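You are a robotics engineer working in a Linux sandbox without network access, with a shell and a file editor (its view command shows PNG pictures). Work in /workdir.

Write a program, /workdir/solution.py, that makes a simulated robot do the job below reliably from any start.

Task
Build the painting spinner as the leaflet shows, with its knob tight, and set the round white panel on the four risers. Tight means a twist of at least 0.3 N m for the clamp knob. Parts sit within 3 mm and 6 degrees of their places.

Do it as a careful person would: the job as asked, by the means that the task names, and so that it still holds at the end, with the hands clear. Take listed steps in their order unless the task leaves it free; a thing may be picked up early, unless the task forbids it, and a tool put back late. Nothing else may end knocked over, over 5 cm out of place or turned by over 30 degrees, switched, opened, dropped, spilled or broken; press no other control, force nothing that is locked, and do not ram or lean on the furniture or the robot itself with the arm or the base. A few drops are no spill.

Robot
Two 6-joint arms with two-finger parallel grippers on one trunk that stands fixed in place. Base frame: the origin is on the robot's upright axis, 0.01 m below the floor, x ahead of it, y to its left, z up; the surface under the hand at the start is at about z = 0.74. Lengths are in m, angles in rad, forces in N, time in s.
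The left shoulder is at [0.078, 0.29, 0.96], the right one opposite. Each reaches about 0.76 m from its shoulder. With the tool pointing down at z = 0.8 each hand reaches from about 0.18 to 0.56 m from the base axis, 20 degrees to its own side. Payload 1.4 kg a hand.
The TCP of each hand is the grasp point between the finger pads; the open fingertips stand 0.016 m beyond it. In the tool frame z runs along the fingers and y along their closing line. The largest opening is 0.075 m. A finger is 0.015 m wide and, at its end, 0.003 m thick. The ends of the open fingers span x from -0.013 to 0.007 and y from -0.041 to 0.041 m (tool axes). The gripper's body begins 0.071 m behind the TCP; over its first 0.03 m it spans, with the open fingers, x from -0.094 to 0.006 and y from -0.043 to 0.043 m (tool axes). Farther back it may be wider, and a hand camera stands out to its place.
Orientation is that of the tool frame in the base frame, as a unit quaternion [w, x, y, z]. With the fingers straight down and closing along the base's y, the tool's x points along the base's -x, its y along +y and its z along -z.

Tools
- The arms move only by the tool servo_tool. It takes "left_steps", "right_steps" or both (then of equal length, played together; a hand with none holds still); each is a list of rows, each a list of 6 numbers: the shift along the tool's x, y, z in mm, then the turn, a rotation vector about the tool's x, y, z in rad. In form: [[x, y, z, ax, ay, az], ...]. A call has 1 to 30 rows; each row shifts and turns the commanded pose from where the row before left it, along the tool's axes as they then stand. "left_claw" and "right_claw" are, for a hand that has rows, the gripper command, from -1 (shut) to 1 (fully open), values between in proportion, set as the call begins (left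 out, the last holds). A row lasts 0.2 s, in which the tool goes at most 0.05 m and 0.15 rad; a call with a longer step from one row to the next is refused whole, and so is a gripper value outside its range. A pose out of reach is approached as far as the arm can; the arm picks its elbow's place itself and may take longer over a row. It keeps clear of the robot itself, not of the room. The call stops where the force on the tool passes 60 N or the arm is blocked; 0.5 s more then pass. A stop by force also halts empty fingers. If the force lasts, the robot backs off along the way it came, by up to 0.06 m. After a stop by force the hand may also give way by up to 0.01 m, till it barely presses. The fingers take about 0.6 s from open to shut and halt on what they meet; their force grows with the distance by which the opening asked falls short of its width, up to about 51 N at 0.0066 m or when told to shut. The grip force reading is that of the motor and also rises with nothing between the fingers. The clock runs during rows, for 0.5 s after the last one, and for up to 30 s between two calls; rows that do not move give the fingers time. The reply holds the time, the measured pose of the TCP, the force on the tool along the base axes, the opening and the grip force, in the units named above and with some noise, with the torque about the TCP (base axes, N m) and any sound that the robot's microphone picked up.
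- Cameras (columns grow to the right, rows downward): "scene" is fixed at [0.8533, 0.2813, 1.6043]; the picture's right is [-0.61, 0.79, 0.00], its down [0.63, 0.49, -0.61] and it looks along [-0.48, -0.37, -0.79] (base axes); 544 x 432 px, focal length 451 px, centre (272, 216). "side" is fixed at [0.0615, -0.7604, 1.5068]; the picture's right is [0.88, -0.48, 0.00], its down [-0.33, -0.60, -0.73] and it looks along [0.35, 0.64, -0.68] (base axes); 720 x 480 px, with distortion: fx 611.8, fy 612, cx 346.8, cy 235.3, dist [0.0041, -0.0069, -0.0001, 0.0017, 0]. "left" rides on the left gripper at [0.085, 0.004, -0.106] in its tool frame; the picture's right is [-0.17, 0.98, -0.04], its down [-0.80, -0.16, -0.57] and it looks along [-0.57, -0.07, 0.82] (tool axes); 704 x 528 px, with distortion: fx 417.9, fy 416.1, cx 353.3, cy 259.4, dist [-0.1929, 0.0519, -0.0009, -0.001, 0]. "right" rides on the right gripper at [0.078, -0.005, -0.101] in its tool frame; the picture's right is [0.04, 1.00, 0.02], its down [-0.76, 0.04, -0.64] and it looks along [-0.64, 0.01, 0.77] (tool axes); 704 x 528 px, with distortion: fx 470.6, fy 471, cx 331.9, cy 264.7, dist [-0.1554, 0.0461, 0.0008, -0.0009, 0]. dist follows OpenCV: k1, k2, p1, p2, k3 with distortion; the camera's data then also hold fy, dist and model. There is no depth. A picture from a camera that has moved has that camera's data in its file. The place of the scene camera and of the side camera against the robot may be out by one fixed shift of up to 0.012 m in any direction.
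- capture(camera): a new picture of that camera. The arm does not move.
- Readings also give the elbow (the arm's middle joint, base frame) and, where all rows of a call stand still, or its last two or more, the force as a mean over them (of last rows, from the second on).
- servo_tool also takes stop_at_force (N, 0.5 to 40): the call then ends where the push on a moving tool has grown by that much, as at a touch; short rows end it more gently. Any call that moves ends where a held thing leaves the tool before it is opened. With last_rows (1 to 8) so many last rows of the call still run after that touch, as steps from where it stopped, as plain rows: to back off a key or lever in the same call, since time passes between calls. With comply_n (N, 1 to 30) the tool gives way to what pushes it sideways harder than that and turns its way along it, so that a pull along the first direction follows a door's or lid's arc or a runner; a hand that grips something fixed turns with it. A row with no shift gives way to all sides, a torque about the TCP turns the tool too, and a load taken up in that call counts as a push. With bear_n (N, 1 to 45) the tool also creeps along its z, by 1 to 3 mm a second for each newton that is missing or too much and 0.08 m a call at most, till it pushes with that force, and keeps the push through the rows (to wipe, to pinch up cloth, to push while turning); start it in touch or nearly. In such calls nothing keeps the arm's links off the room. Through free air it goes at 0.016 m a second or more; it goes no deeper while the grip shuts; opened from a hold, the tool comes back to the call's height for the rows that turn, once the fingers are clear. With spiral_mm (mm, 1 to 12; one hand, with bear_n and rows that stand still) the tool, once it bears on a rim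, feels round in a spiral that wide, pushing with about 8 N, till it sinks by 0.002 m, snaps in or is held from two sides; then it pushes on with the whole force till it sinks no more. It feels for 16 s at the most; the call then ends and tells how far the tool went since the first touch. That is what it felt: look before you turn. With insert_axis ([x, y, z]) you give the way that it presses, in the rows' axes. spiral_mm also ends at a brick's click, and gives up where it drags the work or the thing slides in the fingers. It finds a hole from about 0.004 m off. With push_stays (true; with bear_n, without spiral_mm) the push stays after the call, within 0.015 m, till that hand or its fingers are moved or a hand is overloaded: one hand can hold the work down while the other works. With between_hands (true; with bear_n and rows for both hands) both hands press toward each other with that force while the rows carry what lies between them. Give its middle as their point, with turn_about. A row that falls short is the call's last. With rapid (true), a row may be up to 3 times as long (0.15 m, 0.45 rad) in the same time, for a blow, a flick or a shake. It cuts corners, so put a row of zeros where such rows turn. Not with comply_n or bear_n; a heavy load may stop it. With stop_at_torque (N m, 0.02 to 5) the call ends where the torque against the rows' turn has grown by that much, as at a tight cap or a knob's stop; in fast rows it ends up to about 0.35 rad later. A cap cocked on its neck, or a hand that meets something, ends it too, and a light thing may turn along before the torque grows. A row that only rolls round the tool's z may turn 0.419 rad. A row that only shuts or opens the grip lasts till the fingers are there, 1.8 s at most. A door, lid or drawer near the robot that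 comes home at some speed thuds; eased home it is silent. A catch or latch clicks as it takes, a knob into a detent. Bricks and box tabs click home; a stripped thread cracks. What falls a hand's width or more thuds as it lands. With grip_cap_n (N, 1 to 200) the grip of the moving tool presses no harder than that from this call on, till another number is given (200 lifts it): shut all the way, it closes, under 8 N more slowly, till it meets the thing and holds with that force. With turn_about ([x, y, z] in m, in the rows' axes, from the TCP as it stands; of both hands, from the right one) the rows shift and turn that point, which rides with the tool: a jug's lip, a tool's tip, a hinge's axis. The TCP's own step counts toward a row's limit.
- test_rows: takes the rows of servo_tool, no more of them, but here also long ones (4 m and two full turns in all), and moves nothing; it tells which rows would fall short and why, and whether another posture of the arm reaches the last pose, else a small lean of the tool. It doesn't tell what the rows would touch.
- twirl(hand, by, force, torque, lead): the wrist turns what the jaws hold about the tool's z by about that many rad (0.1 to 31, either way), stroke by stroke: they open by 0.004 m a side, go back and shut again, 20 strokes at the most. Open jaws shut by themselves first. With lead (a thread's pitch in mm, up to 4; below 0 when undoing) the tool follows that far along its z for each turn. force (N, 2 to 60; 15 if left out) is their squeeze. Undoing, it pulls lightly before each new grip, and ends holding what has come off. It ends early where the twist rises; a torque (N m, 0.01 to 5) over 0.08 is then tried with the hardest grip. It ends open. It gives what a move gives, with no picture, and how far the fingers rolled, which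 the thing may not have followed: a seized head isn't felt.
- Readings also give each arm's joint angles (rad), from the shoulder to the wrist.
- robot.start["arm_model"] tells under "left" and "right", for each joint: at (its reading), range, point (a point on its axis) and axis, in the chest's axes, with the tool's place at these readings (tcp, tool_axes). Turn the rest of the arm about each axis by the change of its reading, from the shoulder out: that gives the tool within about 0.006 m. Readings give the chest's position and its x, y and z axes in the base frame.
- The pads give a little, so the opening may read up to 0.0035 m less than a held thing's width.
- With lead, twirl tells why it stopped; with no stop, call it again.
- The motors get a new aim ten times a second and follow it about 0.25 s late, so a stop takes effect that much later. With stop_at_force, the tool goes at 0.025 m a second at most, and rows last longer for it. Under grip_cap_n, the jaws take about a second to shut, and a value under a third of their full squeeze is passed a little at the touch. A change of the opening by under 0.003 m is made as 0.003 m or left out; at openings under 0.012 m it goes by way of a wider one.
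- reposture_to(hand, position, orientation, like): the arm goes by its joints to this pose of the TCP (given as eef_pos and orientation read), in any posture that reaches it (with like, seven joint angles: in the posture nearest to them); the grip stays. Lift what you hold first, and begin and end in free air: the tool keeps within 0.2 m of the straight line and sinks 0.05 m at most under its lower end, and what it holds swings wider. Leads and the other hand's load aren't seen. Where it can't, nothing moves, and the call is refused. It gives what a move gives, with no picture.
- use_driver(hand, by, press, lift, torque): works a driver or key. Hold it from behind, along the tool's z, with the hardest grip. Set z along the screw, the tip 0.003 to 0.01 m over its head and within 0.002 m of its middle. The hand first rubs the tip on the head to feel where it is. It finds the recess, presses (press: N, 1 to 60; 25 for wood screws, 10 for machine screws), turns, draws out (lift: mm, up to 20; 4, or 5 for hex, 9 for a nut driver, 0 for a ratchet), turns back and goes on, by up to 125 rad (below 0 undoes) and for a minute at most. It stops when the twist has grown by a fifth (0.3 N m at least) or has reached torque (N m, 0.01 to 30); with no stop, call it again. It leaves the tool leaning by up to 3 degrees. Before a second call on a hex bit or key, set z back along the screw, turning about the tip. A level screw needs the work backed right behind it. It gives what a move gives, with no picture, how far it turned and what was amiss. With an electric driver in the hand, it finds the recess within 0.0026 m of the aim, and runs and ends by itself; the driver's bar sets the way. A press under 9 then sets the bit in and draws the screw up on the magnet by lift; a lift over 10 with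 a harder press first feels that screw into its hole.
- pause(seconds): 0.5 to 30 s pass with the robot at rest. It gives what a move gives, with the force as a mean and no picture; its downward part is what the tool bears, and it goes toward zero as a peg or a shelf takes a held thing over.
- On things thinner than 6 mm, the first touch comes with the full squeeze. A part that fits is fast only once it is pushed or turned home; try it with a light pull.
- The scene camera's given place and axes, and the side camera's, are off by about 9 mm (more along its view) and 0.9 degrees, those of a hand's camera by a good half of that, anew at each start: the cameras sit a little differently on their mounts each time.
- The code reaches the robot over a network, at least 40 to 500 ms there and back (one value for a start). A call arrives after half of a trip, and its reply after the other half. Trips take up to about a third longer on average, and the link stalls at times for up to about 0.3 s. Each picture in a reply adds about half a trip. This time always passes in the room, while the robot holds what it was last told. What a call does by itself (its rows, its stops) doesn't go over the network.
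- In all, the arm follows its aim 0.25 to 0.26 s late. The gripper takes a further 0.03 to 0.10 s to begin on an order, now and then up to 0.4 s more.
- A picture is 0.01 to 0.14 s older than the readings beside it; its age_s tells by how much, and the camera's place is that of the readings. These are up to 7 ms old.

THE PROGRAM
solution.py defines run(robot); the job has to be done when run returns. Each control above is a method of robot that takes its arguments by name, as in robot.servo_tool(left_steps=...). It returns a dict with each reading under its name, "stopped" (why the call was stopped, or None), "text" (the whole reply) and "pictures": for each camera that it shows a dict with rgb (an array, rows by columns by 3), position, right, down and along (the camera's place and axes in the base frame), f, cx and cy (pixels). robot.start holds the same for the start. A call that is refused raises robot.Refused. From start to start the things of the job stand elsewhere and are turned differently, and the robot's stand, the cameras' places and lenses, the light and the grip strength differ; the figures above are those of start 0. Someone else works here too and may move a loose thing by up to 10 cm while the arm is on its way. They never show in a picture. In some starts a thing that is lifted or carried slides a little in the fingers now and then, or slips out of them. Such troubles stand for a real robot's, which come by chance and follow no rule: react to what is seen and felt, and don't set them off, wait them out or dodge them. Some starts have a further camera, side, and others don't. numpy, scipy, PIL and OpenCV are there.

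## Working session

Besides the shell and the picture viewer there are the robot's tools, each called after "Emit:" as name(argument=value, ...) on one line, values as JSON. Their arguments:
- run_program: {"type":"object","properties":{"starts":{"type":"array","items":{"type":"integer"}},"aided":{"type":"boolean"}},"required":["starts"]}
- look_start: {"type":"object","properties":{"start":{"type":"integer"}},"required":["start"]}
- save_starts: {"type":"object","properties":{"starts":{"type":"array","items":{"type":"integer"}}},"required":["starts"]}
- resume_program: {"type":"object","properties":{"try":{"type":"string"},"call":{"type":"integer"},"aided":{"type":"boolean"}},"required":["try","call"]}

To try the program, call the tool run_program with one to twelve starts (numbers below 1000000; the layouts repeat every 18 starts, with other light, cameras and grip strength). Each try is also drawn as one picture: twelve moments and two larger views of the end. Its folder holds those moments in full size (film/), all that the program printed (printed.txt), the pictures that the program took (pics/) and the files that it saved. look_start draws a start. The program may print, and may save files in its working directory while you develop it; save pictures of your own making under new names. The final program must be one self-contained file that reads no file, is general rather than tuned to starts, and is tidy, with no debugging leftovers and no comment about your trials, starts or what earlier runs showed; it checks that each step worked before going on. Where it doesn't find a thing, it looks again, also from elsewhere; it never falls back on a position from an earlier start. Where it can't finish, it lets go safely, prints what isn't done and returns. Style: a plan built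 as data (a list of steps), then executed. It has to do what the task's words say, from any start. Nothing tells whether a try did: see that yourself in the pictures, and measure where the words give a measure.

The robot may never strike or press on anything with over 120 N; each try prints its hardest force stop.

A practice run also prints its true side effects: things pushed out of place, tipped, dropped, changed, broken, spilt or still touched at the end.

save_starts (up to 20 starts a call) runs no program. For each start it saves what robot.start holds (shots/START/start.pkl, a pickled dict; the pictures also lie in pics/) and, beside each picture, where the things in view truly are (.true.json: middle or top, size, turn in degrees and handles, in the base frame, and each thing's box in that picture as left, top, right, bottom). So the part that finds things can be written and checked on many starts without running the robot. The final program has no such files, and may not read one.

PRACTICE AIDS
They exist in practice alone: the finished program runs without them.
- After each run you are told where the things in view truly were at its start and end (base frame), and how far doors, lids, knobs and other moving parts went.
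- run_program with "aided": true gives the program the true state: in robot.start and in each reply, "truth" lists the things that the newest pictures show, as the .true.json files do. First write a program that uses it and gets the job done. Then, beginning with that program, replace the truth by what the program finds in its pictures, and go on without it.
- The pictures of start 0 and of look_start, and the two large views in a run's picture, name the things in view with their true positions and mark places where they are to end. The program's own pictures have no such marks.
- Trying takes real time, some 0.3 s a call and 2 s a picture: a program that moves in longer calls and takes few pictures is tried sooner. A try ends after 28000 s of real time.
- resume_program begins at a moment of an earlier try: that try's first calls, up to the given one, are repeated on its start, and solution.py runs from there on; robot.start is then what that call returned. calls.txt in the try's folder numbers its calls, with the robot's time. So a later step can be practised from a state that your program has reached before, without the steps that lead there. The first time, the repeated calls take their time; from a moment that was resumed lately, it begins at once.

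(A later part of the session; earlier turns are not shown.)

```bash
cd /workdir && cat src/80_build.py
```

```text
# ---------------------------------------------------------------- building

@dataclass
class Seat:
    """Where a part goes, at the kit's full size."""
    kind: Kind
    height: float  # of its middle over the board
    rim: float  # how far above that it first meets its spindle, stud or hole
    give: float = 0  # how far that gives way under a light push
    short: float = 0  # how far above its seat it is let go, to keep the fingers clear


SEATS = {seat.kind: seat for seat in (
    Seat(COLLAR, 31, 65), Seat(BEARING, 45, 49), Seat(SHIELD, 56, 37), Seat(HUB, 92, 27), Seat(ARM, 106, 24),
    Seat(WASHER, 114.5, 10, short=3), Seat(KNOB, 124.5, 7.5), Seat(RISER, 127.5, 11, give=7), Seat(PANEL, 145, 14))}
FEELING = np.vstack([np.zeros((2, 3)), 1.6 * level(np.arange(5) * 144 * DEG)])  # where a part is tried, round its seat
TIGHT, AIMED_TWIST = .4, .55  # N m on the knob: the least that is accepted, and what is aimed at
PANEL_BITE = 16  # how far the tool's grasp point lies inside the panel's rim


class Builder(Hands):
    """The steps of the leaflet."""

    knob_turned = knob_twist = 0.
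    panel_taken_at = None
    panel_doubted = False  # a look at the panel's edge may mislead, so a second look from above overrules it

    # ---- the spinner

    def all_of(self, kind, fitted=None):
        return [part for part in self.parts if part.kind is kind and fitted in (None, part.fitted)]

    def stack(self):
        """The foot with all that is fitted to it."""
        return [part for part in self.parts if part.fitted or part.kind is FOOT]

    def rotor(self):
        return [part for part in self.parts if part.fitted and part.kind in (HUB, ARM, RISER)]

    def on_axis(self, height):
        """The pose on the spindle's axis at this height, turned with the hub."""
        yaw = heading(self.all_of(HUB)[0].at[:3, 0]) if self.rotor() else 0.
        return pose([*place(self.all_of(FOOT)[0].at)[:2], self.board[2, 3] + height * self.scale], yaw * Z)

    def note_turn(self, angle, parts=()):
        """Note that the rotor, or only some parts of it, have turned."""
        turn = about(place(self.on_axis(0)), angle * Z)
        for part in parts or self.rotor():
            part.at = turn @ part.at

    def joined(self, parts, height):
        """Several parts as one shape, with its pose on the spindle's axis."""
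        frame, shape = self.on_axis(height), Shape()
        for part in parts:
            shape.join(part.shape, inverse(frame) @ part.at)
        return shape.finished(), frame

    def sight_foot(self, views, reach):
        """Note where the foot has slid to, if it is in sight."""
        stack = self.stack()
        shape, frame = self.joined(stack[:1] if self.rotor() else stack, 10)
        others = self.in_sight(stack[:1] if self.rotor() else stack)
        slid = scan(views, shape, [frame], level_shifts(reach, 1.5), others)[0]
        found = best_fit(views, shape, [frame, slid], leeway([2, 2, .3], .1), others)
        trace("foot", found.score, found.count, gap(found.at, frame)[:3])  # dev
        if found.count < 80:
            return
        if found.score < .3:
            raise Trouble("the spinner's foot is not where it was")
        for part in stack:
            part.at = pose((place(found.at) - place(frame)) * [1, 1, 0]) @ part.at

    def sight_turn(self, parts, views, degrees, play):
        """Note by about which of some angles these parts have turned; they may seem shifted by some play."""
        (shape, frame), others = self.joined(parts, 106), self.in_sight(parts)
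        turned = scan(views, shape, frame @ rolls(Z, degrees), level_shifts(play, 1.5), others)[0]
        found = best_fit(views, shape, [frame, turned], leeway(play / 3, [.1, .1, 4]), others)
        trace("rotor", len(parts), found.score, found.count, gap(found.at, frame) * [1, 1, 1, 57, 57, 57], true_of("hub"))  # dev
        if found.evidence < .15:
            raise Trouble("the spinner is not as expected")
        self.note_turn(gap(found.at, frame)[5], parts)

    def sight_spinner(self, views, reach=12):
        """Note how the spinner stands, and correct the poses of the cameras and hands by what they see of it."""
        self.sight_foot(views, reach)
        if self.rotor():
            self.sight_turn(self.rotor(), views, span(90 if len(self.rotor()) == 2 else 45, 1.5), 1.5)
        (shape, frame), others = self.joined(self.stack(), 80), self.in_sight(self.stack())
        for view in views:
            aside = scan([view], shape, [frame], level_shifts(8, .7) @ view.at[:3, :3].T, others)[0]
            freedom = lever(view.at, frame) @ leeway(1.5, .4)
            fits = [fit([view], shape, guess, freedom, (*wide, 4, 3, 2, 1.5), others, frame)
                    for guess, wide in ((frame, ()), (frame, (14, 10, 7)), (aside, (7,)))]
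            found = max(fits, key=lambda each: each.score)
            trace("  tie", view.arm.side, found.score, found.count, gap(found.at, frame) * [1, 1, 1, 57, 57, 57])  # dev
            view.at = frame @ inverse(found.at) @ view.at
            if view.read is view.arm.read:
                view.arm.trim = gap(view.at @ inverse(view.arm.lens), view.arm.truly(view.read))
        for spoke in self.all_of(ARM, True) if len(views) > 1 else ():
            risers = [riser for riser in self.all_of(RISER, True) if abs((inverse(spoke.at) @ riser.at)[1, 3]) < 30]
            with suppress(Trouble):
                self.sight_turn([spoke, *risers], views, span(4, .5), .3)

    def find_spinner(self):
        """Look from several sides where the spinner stands; gives the pictures."""
        foot, *fitted = self.stack()
        views = self.look_from_sides(place(self.board if foot.lost else foot.at) + 30 * Z, 330)
        if not foot.lost:
            with suppress(Trouble):
                self.sight_spinner(views, 25)
                return views
        before = foot.at
        for part in fitted:
            part.lost = True
        try:
            self.search(foot)
        finally:
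            for part in fitted:
                part.at, part.lost = pose((place(foot.at) - place(before)) * [1, 1, 0]) @ part.at, False
        views = self.look_from_sides(place(foot.at) + 30 * Z, 330)
        self.sight_spinner(views)
        return views

    def refresh(self, part, view):
        if part.fitted:
            self.sight_spinner([view])
        else:
            super().refresh(part, view)

    def plan_spin(self, angle):
        """How to turn the rotor: by the knob, or before that is on, by an arm or the hub."""
        handle = (self.all_of(KNOB, True) or self.all_of(ARM, True) or self.all_of(HUB))[0]
        grips, drawbacks = handle.grips()
        grips, drawbacks = grips.reshape(-1, 4, 4), np.repeat(drawbacks, grips.shape[1])
        poses = about(place(self.on_axis(0)), np.linspace(0, angle, 4)[:, None] * Z) @ handle.at
        plans = [Carry()]
        for arm in self.arms:
            index, cost = cheapest(drawbacks + self.strain(arm, poses[:, None] @ grips, 35).max(0),
                                   lambda i: self.squeeze(arm, handle, handle.at, grips[i])[0])
            if index and not arm.load:
                plans.append(Carry(cost, handle, arm, grips[index], poses[-1]))
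        return min(plans)

    def spin(self, angle):
        plan = self.plan_spin(angle)
        arm, handle = plan.arm, plan.part
        trace("spin", angle / DEG, arm.side, plan.cost)  # dev
        self.reach_for(handle, arm, plan.grip)
        arm.open(0)
        arm.circle(arm.at, place(self.on_axis(0)), angle)
        self.note_turn(angle)
        arm.open(handle.width(plan.grip) + SPREADS[0])
        arm.glide(raised(arm.at, 35))
        self.sight_spinner([self.look(arm)])

    def with_best_turn(self, planner, angles):
        """A plan; first the rotor is turned, where that makes it much easier."""
        best, turn = planner(), 0
        least = best.cost - 1.5
        for angle in np.outer(angles, (-DEG, DEG)).flat if self.rotor() else ():
            if best.cost > EASY - 1.5:
                self.note_turn(angle)
                plan = planner()
                self.note_turn(-angle)
                if plan.cost < least and self.plan_spin(angle):
                    best, turn, least = plan, angle, plan.cost
        if not turn:
            return best
        self.spin(turn)
        return planner()

    # ---- fitting a part

    def places(self, part):
        """The poses in which a part would sit right, and what speaks against each."""
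        seat = self.on_axis(SEATS[part.kind].height)
        if part.kind is HUB:
            turns = np.arange(0, 360, 10)
            best = heading(place(seat) - self.nearer_arm(place(seat)).root) / DEG + 45
            return seat @ rolls(Z, turns), np.abs(wrap(turns - best, 90)) / 20
        if part.kind is ARM:
            slots = seat @ rolls(Z, (0, 90, 180, 270))
            lower = [each for each in self.all_of(ARM, True) if each is not part]
            return (slots[np.abs(slots[:, :3, 0] @ lower[0].at[:3, 0]) < .5] @ FLIP if lower else slots), 0.
        if part.kind is RISER:
            holes = [pose(place(seat) + sign * ARM_HOLES[1] * self.scale * spoke.at[:3, 0])
                     for spoke, sign in product(self.all_of(ARM), (-1, 1))]
            return np.concatenate([part.turns(hole) for hole in holes if all(
                norm(place(hole) - place(riser.at)) > 30 for riser in self.all_of(RISER, True))]), 0.
        return part.turns(seat), 0.

    def plan_fitting(self, part, at=None):
        if part.kind is KNOB:
            return self.plan(part, self.takings(part, at), self.stroke_starts, 30)
        seats, costs = self.places(part)
        return self.plan_to(part, seats, SEATS[part.kind].rim + 20, self.takings(part, at), costs)

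    def search(self, part):
        """A part that was lost near the spinner may have fallen onto it."""
        if part.kind is not FOOT and part.at is not None and norm((place(part.at) - place(self.on_axis(0)))[:2]) < 160:
            part.lost = True
            views, seat = self.find_spinner(), SEATS[part.kind]
            poses = self.places(part)[0][::24 if part.kind.sides == 24 else 1]
            if part.kind is ARM:
                poses = (poses[:, None, None] @ rolls(Z, span(9, 3))[:, None] @ rolls(X, (0, 90))).reshape(-1, 4, 4)
            shifts = grid(span(12, 2), span(12, 2), np.arange(0, seat.rim + 4, 2))
            guesses = scan(views, part.shape, poses, shifts, self.things())[:3]
            found = best_fit(views, part.shape, guesses, leeway(3, 6), self.things())
            trace_fit("fallen", views, part, found)  # dev
            if found.evidence > .3 and found.witnesses >= 2:
                part.at, part.lost = found.at, False
                return
        super().search(part)

    def next_part(self, kind):
        """The loose part of this kind to fit next: the one in the hand, or an arm that lies the right way up."""
        parts = self.all_of(kind, False)
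        if self.all_of(FOOT)[0].lost:
            self.find_spinner()
        for part in parts:
            if part.lost:
                self.search(part)
        return max(parts, key=lambda part: 3 * bool(self.holder(part)) + part.at[2, 2] * (1 if len(parts) > 1 else -1))

    def fetch(self, kind):
        """A plan that takes a part to its seat. A part that lies awkwardly is first made easier to take."""
        for _ in range(5):
            part = self.next_part(kind)
            parts = self.all_of(RISER, False) if kind is RISER and not self.holder(part) else [part]
            turns = {RISER: (30, 60, 90, 15, 45), ARM: (25, 45)}.get(kind, ())
            plan = self.with_best_turn(lambda: min(map(self.plan_fitting, parts)), turns)
            for bearable, planner in ((12 if kind is RISER else EASY, self.plan_detour), (15, self.plan_turning),
                                      (10, self.plan_clearing), (15, self.plan_drag)):
                if plan.cost > bearable:
                    plan = min(plan, planner(part))
                    trace("fetch", kind.name, planner.__name__, plan.cost)  # dev
            plan = plan or self.with_best_turn(lambda: self.plan_detour(part), (25, 45))
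            if not plan:
                break
            if not plan.action:
                return plan
            plan.action(plan)
        raise Trouble(f"there is no way to bring the {kind.name} to its place")

    def plan_detour(self, part):
        """How to put a part where it is easier to take to its seat, or at least more nearly upright."""
        return self.plan_aside(part, lambda at: min(
            self.plan_fitting(part, at).cost, 25 + 5 * tilt(at) * (not part.kind.reversible)))

    def plan_turning(self, part):
        """How to turn an arm over that lies the wrong way up."""
        seats = self.places(part)[0]
        wrong = part.kind is ARM and dot(part.at[:3, 2], seats[0, :3, 2]) < .7
        return self.plan_pass(part, seats) if wrong else Carry()

    def plan_clearing(self, part):
        """How to make room for taking a part by putting a neighbour aside."""
        def onward(at):
            before, other.at = other.at, at
            cost = min(self.plan_fitting(part).cost, self.plan_detour(part).cost, 40 if apart < 30 else np.inf)
            other.at = before
            return cost

        plans = [Carry()]
        for other in [] if self.holder(part) else self.parts:
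            if other is not part and other.kind.tips and other.kind is not RISER and not (other.fitted or other.lost):
                apart = other.shape.apart(other.at[None], part.shape, part.at, 120.)[0]
                if apart < 120:
                    plans.append(self.plan_aside(other, onward))
        return min(plans)

    def look_at_load(self, arm):
        return [self.look(each, at_load=True) for each in (arm, self.other(arm))]

    def line_up(self, arm, goal):
        """See the spinner and the held part with both cameras; gives the part's goal as it now stands."""
        views, before = self.look_at_load(arm), self.on_axis(0)
        self.sight_spinner(views)
        if not self.sight_load(arm, views):
            arm.grip_is_bad = True
            raise Trouble(f"the {arm.load.kind.name} is not in the fingers as expected")
        goal = self.on_axis(0) @ inverse(before) @ goal
        if arm.load.kind is RISER:
            holes = place(self.places(arm.load)[0])
            goal[:3, 3] = holes[norm(holes - place(goal), axis=1).argmin()]
        trace("lined", gap(arm.load_at, goal)[:3], true_of(arm.load.kind.name.split()[-1], arm.load_at), true_of("foot"), true_of("hub"))  # dev
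        return goal

    def hover(self, arm, goal, rim):
        """Bring the held part over its goal, with the other hand's camera looking on."""
        self.park(self.other(arm))
        self.travel(arm, raised(goal @ arm.grip, rim + 20))
        self.watch(arm, raised(goal @ arm.grip, [0, rim + 30]))

    def insert(self, arm, goal):
< truncated lines 298-371 >
...d, .27):
                part.at, part.fitted, part.lost = found.at, False, found.score < .3
                raise Trouble(f"the {part.kind.name} doesn't sit in its place")

    def fit_part(self, kind):
        """Bring a part to its seat, unless it has slipped into it by itself."""
        self.next_part(kind)
        for part in self.all_of(kind, False):
            seats = self.places(part)[0]
            misses = norm(gap(seats, part.at) * [1, 1, 1, 20, 20, 10], axis=1)
            if misses.min() < 4 and not self.holder(part):
                return self.check_seated(part, seats[misses.argmin()])
        plan = self.fetch(kind)
        self.take(plan)
        return self.check_seated(plan.part, self.insert(plan.arm, plan.goal))

    def check_risers(self):
        """See that all risers still stand in their holes; one that was found missing is fitted again first."""
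        for _ in self.all_of(RISER, False):
            self.fit_part(RISER)
        self.inspect(*self.all_of(RISER))

    # ---- the knob

    def stroke_starts(self, arm, grips):
        """The knob's poses on the stud, the cheaper the farther each grip can turn it from there."""
        poses = self.on_axis(SEATS[KNOB].height) @ rolls(Z, -np.arange(36) * 10)
        free = np.isfinite(self.strain(arm, poses[:, None] @ grips, 8))
        steps = np.cumprod([np.roll(free, -i, 0) for i in range(22)], 0).sum(0)
        slant = 8 * ramp(np.pi - tilt(grips), 30 * DEG, 60 * DEG)
        return poses[:, None], np.where(steps > 6, 80 / np.maximum(steps, 1) - 80 / 22 + slant, np.inf)

    def plan_brace(self, plan, skips=(0, 30, 60, 90)):
        """Add to a plan for the knob where the other hand's fingers keep the cross from turning along.

        The strokes may begin later by some degrees, to leave room for that hand.
        """
        arm, helper, hub = plan.arm, self.other(plan.arm), self.on_axis(104)
        spoke, yaw, pitch = grid(range(0, 360, 90), span(90, 15), range(30, 75, 10)).T * DEG
        outward = level(heading(hub[:3, 0]) + spoke)
        ahead = np.cross(outward, Z)
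        tips = place(hub) + 128 * self.scale * outward + 29 * ahead
        braces = pose(tips) @ pointing(heading(tips - helper.root) + yaw, pitch) @ pose(-PAD)
        costs = self.strain(helper, braces, 40, 80 * DEG) / 3 + 3 * np.abs(dot(braces[:, :3, 2], ahead) + .2)

        def steps(i):
            if (self.room_at(helper, raised(braces[i], [0, 20, 40]), 0).min() < 4
                    or self.room_between(arm, q[:1], [(arm.hand(45), tools[:1])], raised(braces[i], 40))[0] < 18):
                return 0
            return np.cumprod(free & (self.room_between(arm, q, [(arm.hand(45), tools)], braces[i]) > 18)).sum()

        best = Carry()
        for skip in skips:
            goals = about(place(hub), -np.outer(skip + 10 * np.arange(23), DEG * Z)) @ plan.goal
            tools = goals @ plan.grip
            q = arm.joints(arm.reading(tools))
            free = (arm.slack(arm.joints(arm.reading(raised(tools, 8)))) > .04) & (arm.slack(q) > .04)
            least = 100 / max(free.cumprod().sum(), 1)
            index, _ = cheapest(costs, lambda i: 100 / max(steps(i) - 1, .1) - least, 120)
            stroke = (steps(*index) - 1) * 10 * DEG if index else 0
            if stroke > max(best.stroke, 55 * DEG):
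                trace("brace", steps(*index), skip, spoke[index] / DEG, yaw[index] / DEG, pitch[index] / DEG)  # dev
                bracing = Carry(0., arm=helper, goal=braces[index])
                best = replace(plan, cost=0., goal=goals[0], second=bracing, stroke=stroke)
            if best.stroke > 95 * DEG:
                break
        return best

    def stroke(self, arm, tool, length):
        """Turn the gripped knob clockwise, in steps that shrink as the twist rises; gives the angle turned."""
        middle, turned, idle = place(self.on_axis(0)), 0., np.clip(arm.moment[2], 0, .15)
        while turned < length and self.knob_twist < AIMED_TWIST:
            step = 50 if self.knob_turned < 3 * 360 * DEG else 25
            if self.knob_twist > .2:
                step = np.clip((AIMED_TWIST - self.knob_twist) * 45, 4, 15)
            step = min(step * DEG, length - turned)
            arm.circle(about(middle, -turned * Z) @ tool, middle, -step, 4 if self.knob_turned < 360 * DEG else 1)
            turned, self.knob_turned = turned + step, self.knob_turned + step
            torque = arm.moment + np.cross(place(arm.at) - middle, arm.force) / 1000
            self.knob_twist = max(self.knob_twist, torque[2] - idle)
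            trace("  turn", self.knob_turned / DEG, torque[2], idle, gap(arm.aim, arm.read) * [1, 1, 1, 57, 57, 57], arm.force, true_of("knob"), true_of("hub"))  # dev
        return turned

    def set_knob_on_stud(self, plan):
        """Take the knob and lower it till it bears on the stud; gives the tool's pose there."""
        arm, self.knob_turned, self.knob_twist = plan.arm, 0., 0.
        self.take(plan)
        self.hover(arm, plan.goal, 10)
        goal = self.line_up(arm, plan.goal)
        tool = about(place(goal), gap(plan.goal, goal)[5] * Z) @ goal @ arm.grip
        arm.descend(tool, 12)
        trace("hover", gap(arm.at, tool)[:3], true_of("knob"), true_of("hub"))  # dev
        arm.sink(tool, 1)
        return raised(tool, arm.height_over(tool))

    def screw_on_knob(self):
        """Set the knob on the stud and turn it tight, while the other hand holds the cross."""
        knob = self.all_of(KNOB)[0]
        unbraced = self.plan_fitting(knob) if knob.fitted else self.fetch(KNOB)
        plan = unbraced and self.with_best_turn(lambda: self.plan_brace(unbraced), (20, 45))
        if not plan:
            raise Trouble("there is no way to turn the knob and hold the cross")
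        arm, helper, width = plan.arm, plan.second.arm, knob.width(plan.grip)
        if knob.fitted:
            arm.open(width + 11)
            self.park(helper)
            self.travel(arm, raised(plan.goal @ plan.grip, 30))
            self.sight_spinner([self.look(arm)])
        else:
            start = self.set_knob_on_stud(plan)
        middle = plan.goal[:3, 3] = place(self.on_axis(SEATS[KNOB].height))
        plan = self.plan_brace(plan, [0]) or plan
        tool, brace = raised(plan.goal @ self.ideal_grip(knob, plan.grip), 2.5), plan.second.goal
        helper.open(0)
        self.travel(helper, raised(brace, 40))
        self.look(helper)
        helper.glide(brace)
        while self.knob_twist < AIMED_TWIST:
            if not arm.load:
                arm.glide(tool)
                arm.settle(tool, 1.5)
                arm.open(0)
                start = tool
            if not arm.holds(width) or self.knob_turned > 14 * 360 * DEG:
                knob.fitted, knob.lost = False, True
                raise Trouble("the knob doesn't take the thread")
            before = self.knob_twist
            turned = self.stroke(arm, start, plan.stroke)
            arm.load, knob.at, knob.fitted = None, plan.goal, True
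            arm.open(width + 11)
            arm.circle(about(middle, -turned * Z) @ raised(tool, 5), middle, turned)
            if min(before, self.knob_twist) > TIGHT:
                break
        arm.glide(raised(tool, 30))
        helper.glide(raised(brace, 40))
        self.note_turn(-5 * DEG)
        self.park(helper)
        self.inspect(knob)

    @staticmethod
    def ideal_grip(part, grip):
        """The planned grip that is most like an actual one."""
        grips = part.grips()[0].reshape(-1, 4, 4)
        nearest = grips[norm(gap(grips, grip)[:, 3:], axis=1).argmin()]
        return pose(turn=gap(grip, nearest)[5] * Z) @ nearest

    # ---- the panel

    def edge_grips(self, arm, panel, at, pivot):
        """The easiest way to hold the panel by its rim, turned to suit and tilted about a pivot as the wrist needs."""
        yaw, dip = grid(heading(place(at) - arm.root) + np.arange(10, 75, 3) * DEG, np.arange(0, 20, 1.5) * DEG).T
        poses, grip = pose(place(at), yaw[:, None] * Z), self.edge_grip(panel)
        tools, low = (poses @ about(point, dip[:, None] * Y) @ grip for point in (pivot, place(grip)))
        ways = np.stack([tools, raised(tools, 25), low, self.swung(arm, low, 25), self.swung(arm, low, 50)], 1)
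        slack = arm.slack(arm.joints(arm.reading(ways))).min(1)

        def tightness(i):
            room = self.room_at(arm, ways[i], 38, [panel]).min()
            return 4 * ramp(room, 16, 4) if room > 4 else np.inf

        costs = np.where(slack > .06, dip / (5 * DEG) + 2 * ramp(slack, .16, .06), np.inf)
        index, cost = cheapest(costs, tightness, 150)
        return Carry(cost, panel, arm, grip, poses[index] @ about(pivot, dip[index] * Y)) if index else Carry()

    @staticmethod
    def edge_grip(panel):
        return pose(turn=Y * np.pi / 2) @ pose((PANEL_BITE - panel.shape.size) * Z, Z * np.pi / 2)

    @staticmethod
    def swung(arm, tools, by):
        """Level tools drawn back as the arm swings about its shoulder, which leaves the wrist as it is."""
        here, there = place(tools) - arm.root, place(backed(tools, by)) - arm.root
        outward = level(heading(here)) * (norm(there[..., :2], axis=-1) - norm(here[..., :2], axis=-1))[..., None]
        return about(arm.root, (heading(there) - heading(here))[..., None] * Z) @ pose(outward) @ tools

    def take_panel(self, arm, panel):
        if panel.lost or not self.confirm(panel, self.look_from_sides(place(panel.at), 350), panel.at, 12):
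            self.search(panel)
        plan = self.edge_grips(arm, panel, panel.at, place(self.edge_grip(panel)))
        if not plan:
            raise Trouble("there is no way to take the panel")
        tool, before = plan.goal @ plan.grip, panel.at
        trace("take panel", plan.cost, tilt(plan.goal) / DEG, true_of("round"))  # dev
        self.park(self.other(arm))
        self.travel(arm, self.swung(arm, tool, 50))
        in_place = self.confirm(panel, [self.look(arm)], before) and norm(place(panel.at) - place(before)) < 18
        panel.at = before
        if not (in_place or self.panel_doubted):
            self.panel_doubted = True
            raise Trouble("the panel seems to have moved")
        arm.open(38)
        arm.glide(self.swung(arm, tool, 42))
        arm.glide(tool)
        arm.settle(tool, 1.5)
        shift = (place(arm.at) - place(tool)) * [1, 1, 0]
        arm.open(0)
        arm.load, arm.grip, arm.grip_is_bad = panel, inverse(plan.goal) @ pose(shift) @ tool, False
        panel.home, self.panel_taken_at = before, tool
        arm.swing(arm.joints(raised(arm.read, 30 + 110 * tilt(plan.goal))), 6)
        arm.allow_for_lag()
        trace("panel held", arm.opening, true_of("round"), place(arm.load_at), tilt(arm.load_at) / DEG)  # dev

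    def return_panel(self, arm):
        """Put the held panel back where it was taken."""
        panel, tool = arm.load, self.panel_taken_at
        self.park(self.other(arm))
        self.travel(arm, raised(tool, 30 + 110 * tilt(tool @ inverse(arm.grip))))
        arm.push(tool, 4)
        arm.load, panel.at = None, panel.home
        arm.open(38)
        arm.glide(self.swung(arm, tool, 50))

    def lay_panel(self):
        """Lay the panel between the risers' pins: far rim first, then the near rim is let down on the lower finger."""
        arm, watcher = self.arms
        panel, seat = self.all_of(PANEL)[0], self.on_axis(SEATS[PANEL].height)
        far_rim = np.array([panel.shape.size * np.sqrt(.5), 0, -panel.height / 2])
        plan = self.with_best_turn(lambda: self.edge_grips(arm, panel, seat, far_rim), (15, 30, 45))
        if not plan:
            raise Trouble("there is no way to lay the panel")
        if not arm.load:
            self.take_panel(arm, panel)
        self.park(watcher)
        self.travel(arm, raised(plan.goal @ arm.grip, 25))
        watcher.open(FULL_OPENING)
        views = []
        for yaw in (30, -30):
            self.face(watcher, place(seat), 380, yaw, 10)
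            views.append(self.look(watcher, at_load=True))
        self.sight_spinner(views)
        shift = (place(self.on_axis(0)) - place(seat)) * [1, 1, 0]
        guess = scan(views, panel.shape, [arm.load_at], grid(span(20, 2), span(20, 2), span(6, 2)))[0]
        found = fit(views, panel.shape, guess, leeway([3, 3, 1], [1, 1, .1]), (6, 4, 3, 2, 1.5), self.things())
        trace_fit("panel", views, panel, found, gap(found.at, arm.load_at) * [1, 1, 1, 57, 57, 57], [true_of("round"), true_of("hub")])  # dev
        if found.score < .35 or not arm.holds(panel.height):
            arm.grip_is_bad = self.unrest > .5
            raise Trouble("the panel is not in the fingers as expected")
        arm.grip = inverse(found.at) @ arm.at
        tool = pose(shift) @ plan.goal @ arm.grip
        if self.room_at(arm, tool[None], 38)[0] < 2:
            raise Trouble("a riser is in the hand's way")
        arm.descend(tool, 16)
        trace("hover", true_of("round"), true_of("hub"))  # dev
        arm.sink(tool, 0)
        trace("down", true_of("round"), true_of("hub"))  # dev
        dip = tilt(plan.goal)
        low = pose(place(plan.goal @ about(far_rim, -dip * Y) @ arm.grip) + shift - place(tool)) @ tool
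        arm.load, panel.at = None, seat
        arm.open(panel.height + 5 + 2 * PANEL_BITE * dip)
        arm.push(low, 4)
        trace("low", true_of("round"), true_of("hub"))  # dev
        arm.open(38)
        arm.glide(self.swung(arm, low, 50))
        self.check_seated(panel, pose(shift) @ seat)

    # ---- after trouble

    def recover(self):
        """Give up a load that isn't held right, bring both hands clear, and see how the spinner stands."""
        self.unrest += .5
        for arm in self.arms:
            if arm.load and not arm.holds():
                arm.load.at, arm.load.lost, arm.load = arm.load_at, True, None
            if not arm.load:
                arm.open(arm.opening + 15)
            with suppress(Trouble if self.unrest > 1 else NoWay):
                self.withdraw(arm)
        for arm in sorted(self.arms, key=lambda arm: arm.load is not None):
            if arm.load and (arm.grip_is_bad or not arm.holds(arm.load.width(arm.grip))):
                self.put_down(arm)
            self.park(arm)
        if self.parts:
            self.find_spinner()

    def put_down(self, arm):
        """Put down the hand's load, if it has one, without relying on how it sits in the fingers."""
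        part, arm.grip_is_bad = arm.load, True
        if part and part.kind is PANEL:
            self.return_panel(arm)
        elif part and (plan := self.plan_aside(part) or self.plan_aside(part, may_topple=True)):
            self.set_aside(plan)

    def finish(self):
        """Put down whatever is still held, and leave the hands clear."""
        for action, arm in product((self.withdraw, self.put_down, self.park), self.arms):
            with suppress(Trouble, self.robot.Refused):
                action(arm)
```

```bash
cd /workdir && sed -n 295,375p src/80_build.py; cat src/50_arm.py
```

```text
        self.watch(arm, raised(goal @ arm.grip, [0, rim + 30]))

    def insert(self, arm, goal):
        """Lower the held part onto its spindle or into its hole, feeling round where it doesn't go in at once."""
        part = arm.load
        seat, notched = SEATS[part.kind], part.kind is ARM and goal[2, 2] < 0
        rim = (seat.rim - 7 * notched) * self.scale
        low = 10 if notched else seat.short + 1.5
        entered = max(rim - seat.give - 9, low + 1.5)
        self.hover(arm, goal, rim)
        for attempt, offset in enumerate(FEELING):
            goal = self.line_up(arm, goal)
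            tool = pose(offset) @ goal @ arm.grip
            arm.descend(tool, rim + 4)
            trace("hover", gap(arm.at, tool)[:3], rim, true_of(part.kind.name.split()[-1], goal), true_of("foot"))  # dev
            for _ in range(3):
                arm.sink(tool, low, rim - 1, notched)
                stuck = arm.height_over(tool)
                if stuck < low + 1.5:
                    break
                trace("blocked", gap(arm.at, tool)[:3], true_of(part.kind.name.split()[-1], goal), true_of("foot"))  # dev
                if attempt or stuck < rim - 3:
                    arm.wiggle(place(goal), 2.5, 3 * DEG * (part.kind is ARM))
                    trace("wiggled", gap(arm.at, tool)[:3], arm.force, true_of(part.kind.name.split()[-1], goal), true_of("foot"))  # dev
                if arm.height_over(tool) > stuck - 2:
                    break
            if arm.height_over(tool) + seat.give * ramp(arm.force[2], 4, 8) < entered:
                goal = self.mesh(arm, goal) if notched else goal
                self.let_go(arm, max(rim + 15, 35))
                return goal
            arm.glide(raised(tool, rim + 20))
        arm.grip_is_bad = True
        raise Trouble(f"the {part.kind.name} doesn't go in")

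    def mesh(self, arm, goal):
        """Work the upper arm into the lower one's notch. Where it catches, it may swing in the fingers, so look too."""
        for aside in ((0, 4), (0, -4), (3, 5), (-3, -5), (3, -5), (-3, 5), (0, 6), (0, -6)):
            arm.sink(goal @ arm.grip, .5, gently=True)
            if arm.height_over(goal @ arm.grip) < 4.5:
                goal = self.line_up(arm, goal)
                trace("meshed?", gap(arm.load_at, goal) * [1, 1, 1, 57, 57, 57], true_of("arm", arm.load_at))  # dev
                if gap(arm.load_at, goal)[2] < 3:
                    break
            arm.hop(goal @ arm.grip, goal[:3, :2] @ aside)
            trace("hopped", aside, gap(arm.at, goal @ arm.grip)[:3], arm.force, true_of("arm", arm.load_at), true_of("foot"))  # dev
        return goal

    def check_seated(self, part, seat):
        """See that a part that was let go sits in its place; a part that sits elsewhere counts as loose again."""
        part.at, part.fitted = seat, True
        with suppress(Trouble):
            views = [self.look(arm) for arm in self.arms]
            self.sight_spinner(views)
            if self.sits(part, self.fit_near_seat(part, views), .45 if part.kind is ARM else .35):
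                return
        self.inspect(part)

    def fit_near_seat(self, part, views):
        """The best fit of a part in its seat, or caught somewhere above that; an arm may then be canted."""
        others, lifts = self.in_sight([part]), np.outer(np.arange(SEATS[part.kind].rim + 2), Z)
        cants = pose(turn=grid(span(9, 9), span(4, 2), [0]) * DEG) if part.kind is ARM else np.eye(4)[None]
        guesses = [part.at, *scan(views, part.shape, part.at @ cants, lifts, others)[:3]]
        found = best_fit(views, part.shape, guesses, leeway([.5, .5, 1], [1, 1, .5]), others, (4, 3, 2, 1.5))
        trace_fit("seated", views, part, found, gap(found.at, part.at) * [1, 1, 1, 57, 57, 57], [true_of(part.kind.name.split()[-1], part.at)])  # dev
        return found

    @staticmethod
    def sits(part, found, least_score):
        miss = gap(found.at, part.at)
        return found.score > least_score and norm(miss[:2]) < 2.5 and abs(miss[2]) < 2.5 and norm(miss[3:5]) < 5 * DEG

    def inspect(self, *parts):
        """Look from several sides whether parts sit in their places."""
        views = self.find_spinner()
        for part in parts:
            found = self.fit_near_seat(part, views)
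            if not self.sits(part, found, .27):
                part.at, part.fitted, part.lost = found.at, False, found.score < .3
                raise Trouble(f"the {part.kind.name} doesn't sit in its place")

    def fit_part(self, kind):


# ---------------------------------------------------------------- arms

def eased(count):
    """Shares of a way that starts and ends softly."""
    return (1 - np.cos(np.pi * np.arange(1, count + 1) / count))[:, None] / 2


def pointing(yaw, pitch):
    """The tool's turn with its fingers down, pitched forward and then yawed."""
    yaw, pitch = np.asarray(yaw)[..., None], np.asarray(pitch)[..., None]
    return pose(turn=yaw * Z) @ pose(turn=(np.pi - pitch) * Y)


def rows_between(poses):
    return untwist(inverse(poses[:-1]) @ poses[1:])


class Arm(Kinematics):
    """One arm with its gripper and camera. Its goals are true poses of the tool."""

    def __init__(self, robot, side):
        super().__init__(robot.start, side)
        self.robot, self.side = robot, side
        self.note(robot.start)
        self.aim = self.read
        self.trim = np.zeros(6)  # what the last picture showed beyond the known errors
        self.load = self.grip = None  # the part in the fingers, and the tool's pose in its frame
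        self.grip_is_bad = False
        self.lens = fit_fingers(self.picture(), self.opening, self.read)
        self.body, self.hands = body_shape(50).finished(), {}

    @property
    def at(self):
        return nudged(self.truly(self.read), self.trim)

    def reading(self, goal):
        return self.reading_for(nudged(goal, -self.trim))

    def hand(self, opening=None):
        opening = round(self.opening if opening is None else opening)
        if opening not in self.hands:
            self.hands[opening] = hand_shape(opening)
        return self.hands[opening]

    def bones(self, q):
        """Points along the links, from the upper arm to the gripper's body."""
        tool, points, _ = self.chain(q)
        upper, fore = (np.linspace(points[..., i, :], points[..., i + 1, :], 6, axis=-2)[..., 1:, :] for i in (1, 2))
        return np.concatenate([upper, fore, points[..., 4:5, :], carry(tool, self.knuckle)], -2)

    def picture(self):
        return View(self.robot.capture(camera=self.side)["pictures"][self.side])

    def note(self, reply):
        turn = Rotation.from_quat(np.roll(reply[f"{self.side}_orientation"], -1)).as_rotvec()
        self.read = pose(np.array(reply[f"{self.side}_eef_pos"]) * 1000, turn)
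        self.opening = reply[f"{self.side}_width"] * 1000
        self.force, self.moment = (np.array(reply[f"{self.side}_{name}"]) for name in ("ft_force", "moment"))
        self.reply = reply  # dev

    def send(self, aims, **options):
        """Lead the motors through these readings."""
        for chunk in np.split(aims, range(30, len(aims), 30)):
            rows = rows_between(np.concatenate([self.aim[None], chunk])).tolist()
            reply = self.robot.servo_tool(**{f"{self.side}_steps": rows}, **options)
            self.note(reply)
            short = any("out of reach" in name for name in reply)
            self.aim = self.read if short or reply["stopped"] else chunk[-1]
            if reply["stopped"] or norm(gap(chunk[-1], self.aim) * [1, 1, 1, 100, 100, 100]) > 12:
                raise Trouble(f"the {self.side} arm stopped short: {reply['stopped'] or 'out of reach'}")

    def sweep(self, way, pace):
        """Follow a way, given as a function of its share, with at most this many mm a row."""
        rows = rows_between(way(np.vstack([[0], eased(20)])))
        longest = max(norm(rows[:, :3], axis=1).max() / pace, norm(rows[:, 3:], axis=1).max() / .135)
        self.send(way(eased(max(2, int(20 * longest) + 1))))

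    def allow_for_lag(self, shares=.7):
        """In free air, take what the arm falls short of its aim as something to make up for."""
        self.aim = nudged(self.aim, shares * gap(self.read, self.aim))

    def swing(self, goal, pace=42):
        """Go to these joint angles, or as near as the joints' ends allow."""
        start, goal = self.joints(self.aim), np.clip(goal, *(self.limits + [.02, -.02]).T)
        self.sweep(lambda share: self.forward(start + share * (goal - start)), pace)

    def push(self, goal, pace=6):
        """Go straight toward a pose, where something may be in the way."""
        start, step = self.aim, gap(self.reading(goal), self.aim)
        self.sweep(lambda share: nudged(start, share * step), pace)

    def glide(self, goal, pace=15):
        """Go straight to a pose through free air."""
        self.push(goal, pace)
        if norm(place(goal) - place(self.at)) > 14:
            self.push(self.at)
            raise Trouble(f"the {self.side} hand met something")
        self.allow_for_lag()

    def settle(self, goal, tolerance=.7, upright=.6):
        """Come closely to a pose; a miss in height counts less."""
        for _ in range(6):
            miss = gap(goal, self.at)
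            if norm(miss[:3] * [1, 1, upright]) < tolerance and norm(miss[3:]) < (tolerance + .3) * DEG:
                break
            self.glide(goal)
            if norm(self.force) > 25:
                raise Trouble(f"the {self.side} hand met something")

    def circle(self, start, middle, angle, press=0):
        """Turn from a pose about an upright axis."""
        self.sweep(lambda share: self.reading(self.pressing(about(middle, share * angle * Z) @ start, press)), 20)

    @property
    def lag(self):
        """How far the tool stays above its aim."""
        return self.read[2, 3] - self.aim[2, 3]

    def height_over(self, goal):
        return self.at[2, 3] - goal[2, 3]

    def descend(self, goal, height):
        """Come down to a height over a pose in short steps, so that the joints' friction stays the same."""
        for over in height + np.array([10, 6, 3, 0]):
            self.glide(raised(goal, over))
            if self.force[2] > 9 and self.height_over(goal) > over + 3:
                self.grip_is_bad = True
                raise Trouble(f"the {self.load.kind.name} met something too early")
        for _ in range(2):
            if norm(gap(goal, self.at)[:2]) > .7:
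                self.glide(raised(goal, height))

    def sink(self, goal, height, guided=-np.inf, gently=False):
        """Lower the tool to a height over a pose, or till it bears on something; tells whether it got there.

        Below the height from which the load is guided, the tool goes faster and gives way sideways.
        """
        aim, unloaded, aside = self.height_over(goal) - self.lag, min(self.force[2], 2), np.zeros(3)
        while self.height_over(goal) > height:
            over = self.height_over(goal)
            lag, push = over - aim, self.force[2] - unloaded
            if lag > 8 or lag > 4 and push > 7 or gently and lag > 1 and self.force[2] > 3.5:
                return False
            aim -= 2 if gently else np.clip(over - height + 1, 2.5, 10 if over < guided - 8 and lag < 3 else 3.5)
            if over < guided:
                aside[:2] += .3 * self.force[:2] * ramp(norm(self.force[:2]), 1.5, 4)
            press = min(over - aim, max(push - 2, 0) * .8) if lag > 1.5 else 0
            self.push(self.pressing(pose(aside) @ raised(goal, aim + press), press))
            trace("  sink", aim, press, gap(self.at, goal)[:3], self.force)  # dev
        return True

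    def wiggle(self, middle, radius, angle=0.):
        """Feel round in widening circles, with a lighter push and turning to and fro about a point."""
        phases = np.linspace(0, 4 * np.pi, 17)[1:, None]
        shifts = radius * np.sqrt(phases / phases[-1]) * level(phases[:, 0]) + max(self.lag - 3.5, 0) * Z
        aims = pose(shifts) @ about(middle, angle * np.sin(1.5 * phases) * Z) @ self.aim
        self.send(np.concatenate([aims, self.aim[None]]))

    def hop(self, goal, aside):
        """Drag to one side, lift a little, and come down over a pose from the other side."""
        low = self.height_over(goal) - .6 * self.lag
        self.send(pose(np.outer((.7, 1.2), aside)) @ self.aim)
        for across, up in ((1.2, 5), (-1, 6), (-1, 0), (0, 0)):
            self.push(pose(across * aside + (low + up) * Z) @ goal, 4)

    def open(self, opening):
        """Set the fingers to an opening; 0 grips."""
        claw = float(np.clip(2 * opening / FULL_OPENING - 1, -1, 1))
        if opening == 0 or abs(min(opening, FULL_OPENING) - self.opening) > 2:
            self.send(np.array([self.aim] * 3), **{f"{self.side}_claw": claw})

    def holds(self, width=None):
        """Whether the shut fingers have something between them, of this width if one is given."""
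        return self.opening > .7 and (width is None or -4.5 < self.opening - width < 2)

    @property
    def load_at(self):
        return self.at @ inverse(self.grip)
```

```bash
cd /workdir && W=190 dev/tr 037_start173 228 360 "tie\|CHECKP"
```

```text
231 foot .77 351 [-.09 -.26 .86]
231 rotor 1 .44 429 [.16 .21 .69 0. -.01 .19] hu(492 -80 827 y71 t0)
231 fit#36 held spinner arm sc .59 n469 [495.8 -82.9 886.3] tilt .3 [-.16 .08 -.08 -.13 -.09 -.11]
231 lined [.87 -.14 42.21] ar(493 -80 882 y-109 t0) fo(492 -80 780 y-90 t0) hu(492 -80 827 y71 t0)
236 hover [.35 -.21 25.4] 22.80 ar(493 -80 865 y-109 t0) fo(492 -80 780 y-90 t0)
237 sink 22.32 0 [.68 .77 22.9] [-1.3 .2 -.1]
238 sink 18.82 0 [-.47 .27 18.71] [.9 0. 0.]
239 sink 15.32 0 [.04 .15 16.4] [-.5 -.3 1.1]
240 sink 11.82 0 [-.04 .04 13.89] [0. .2 .2]
241 sink 8.32 .00 [.7 .92 10.38] [-.1 .1 .2]
242 sink -1.56 .00 [.29 .48 .26] [-.3 .2 .5]
246 foot .71 368 [-.01 .62 1.3]
246 rotor 2 .52 1084 [.25 -.22 1.17 .02 .01 .03] hu(492 -80 827 y71 t0)
246 rotor 1 .66 561 [.01 -.04 -.04 .01 -.01 -.01] hu(492 -80 827 y71 t0)
246 fit#37 seated spinner arm sc .66 n560 [494.9 -82.2 844.] tilt .2 [.04 -.08 -.05 -.06 -.2 -0.] ['ar(492 -80 840 y-109 t0)']
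246 take spinner arm right 1.57 lean 24.08 24.00
251 fit#38 confirm spinner arm sc .71 n284 [463.9 126.8 749.3] tilt 179.9 [.17 -.21 .01] [.71]
256 gripped 21.80 22.80 [-.71 -.7 .43 0. 0. 0.]
258 fit#39 held spinner arm sc .62 n224 [462. 125.8 768.2] tilt 179.3 [-.69 -.35 .47 .03 .22 .53]
263 foot .65 357 [.48 0 1.07]
263 rotor 2 .47 775 [-.04 -.37 1.6 .11 -.02 .21] hu(492 -80 827 y71 t0)
263 rotor 1 .63 508 [.06 .01 -.01 .01 -.03 .01] hu(492 -80 827 y71 t0)
263 fit#40 held spinner arm sc .55 n572 [495.7 -79.7 880.3] tilt 179.7 [.21 0 -.42 .08 .11 -.13]
263 lined [.34 2.46 36.21] ar(494 -78 876 y-18 t179) fo(492 -80 780 y-90 t0) hu(492 -80 827 y71 t0)
269 hover [-1.07 -.98 18.59] 16.15 ar(493 -80 860 y-19 t180) fo(492 -80 780 y-90 t0)
270 sink 17.06 0 [-.08 -.11 18.26] [-1.4 -.3 -.2]
271 sink 15.06 0 [-.17 -.12 16.25] [-.9 -.2 .3]
272 sink 13.06 0 [-.26 .27 15.45] [-.4 0. -.2]
273 sink 11.06 .00 [-.14 .06 13.06] [-1.6 -.7 1.2]
274 sink 9.06 .00 [-.84 -.54 11.96] [-.1 .3 .2]
275 sink 7.06 .00 [-.44 -.75 10.55] [-.8 -.4 5.8]
280 hopped (0, 4) [5.01 2. 12.45] [-.6 1. 6.9] ar(499 -76 856 y-19 t178) fo(492 -80 780 y-90 t0)
285 hopped (0, -4) [3.5 -1.35 12.7] [-2.2 -2.6 2.6] ar(498 -82 856 y-19 t179) fo(492 -80 780 y-90 t0)
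286 sink 7.91 .00 [3.41 -1.15 12.4] [-2.4 -1.5 4.5]
291 hopped (3, 5) [4.01 .33 12.98] [.6 2.4 3.9] ar(498 -78 856 y-19 t179) fo(492 -80 780 y-90 t0)
296 hopped (-3, -5) [3.51 -1.35 12.91] [-1.2 -1. .1] ar(499 -82 856 y-19 t179) fo(492 -80 780 y-90 t0)
297 sink 8.89 .00 [4.4 -1.55 12.8] [-.2 .2 2.9]
298 sink 6.89 .64 [4.9 -2.34 11.89] [-3. -1.2 6.5]
303 hopped (3, -5) [-.83 -1.82 10.78] [-2.8 -1.3 2.2] ar(493 -81 853 y-19 t180) fo(492 -80 780 y-90 t0)
304 sink 6.86 .00 [-.82 -2.41 10.28] [-3.6 -1.5 5.]
309 hopped (-3, 5) [7.19 1.59 12.12] [-.2 .2 6.2] ar(502 -77 857 y-19 t178) fo(492 -80 780 y-90 t0)
314 hopped (0, 6) [5.42 2.31 12.74] [.2 1.6 4.7] ar(500 -76 857 y-19 t178) fo(492 -80 780 y-90 t0)
319 hopped (0, -6) [.24 -3.1 13.38] [-1.9 -2. 1.3] ar(494 -83 856 y-19 t179) fo(492 -80 780 y-90 t0)
324 foot .70 365 [-.07 -.74 .79]
324 rotor 3 .28 1508 [.05 -.08 .79 .07 -.02 .02] hu(492 -80 827 y71 t0)
324 rotor 1 .60 547 [-.01 -.01 -.02 .01 0. .02] hu(492 -80 827 y71 t0)
324 rotor 1 .01 600 [0. .01 .01 -.02 -.05 .42] hu(492 -80 827 y71 t0)
324 fit#41 seated spinner arm sc .06 n706 [495.7 -82.7 853.1] tilt 170.8 [.36 .16 9.06 9.02 -1.3 .08] ['ar(500 -83 852 y-19 t146)']
332 foot .70 487 [-.09 .22 .67]
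332 rotor 3 .29 2470 [-.15 -.15 .82 -.02 -.01 -.06] hu(492 -80 827 y71 t0)
332 rotor 1 .68 897 [-.07 -.02 0 0. .02 0.] hu(492 -80 827 y71 t0)
332 rotor 1 -.01 960 [-.01 -.04 -.02 .01 0. .38] hu(492 -80 827 y71 t0)
332 fit#42 seated spinner arm sc .02 n966 [495.2 -83.1 844.] tilt 176.2 [.03 -.45 -.11 1.32 3.57 -.05] ['ar(500 -83 852 y-19 t146)']
332 TROUBLE lay the other arm across it, notch down the spinner arm doesn't sit in its place ['fit_part', 'check_seated', 'inspect']
339 foot .69 559 [-.03 .17 .61]
339 rotor 2 .42 1804 [-.06 .06 .58 -.03 .01 -.04] hu(492 -80 827 y71 t0)
339 rotor 1 .62 965 [-.05 -.04 -.05 -.01 .01 0.] hu(492 -80 827 y71 t0)
345 foot .70 560 [.06 .16 .61]
345 rotor 2 .42 1800 [-.18 .01 .83 -.04 .02 .02] hu(492 -80 827 y71 t0)
345 rotor 1 .61 963 [-.04 -.03 -.03 0 .02 .01] hu(492 -80 827 y71 t0)
345 fit#43 fallen spinner arm sc .05 n973 [498.5 -81.2 851.4] tilt 177.8
357 fit#44 found spinner arm sc .50 n1518 [646.7 105.6 757.4] tilt 53.1 [True] ['ar(492 -80 840 y-109 t0)']
357 fetch spinner arm plan_detour inf
357 fetch spinner arm plan_turning 11.78
357 fetch spinner arm plan_clearing 11.78
357 take spinner arm left 11.78 lean 36.87 44.24
```

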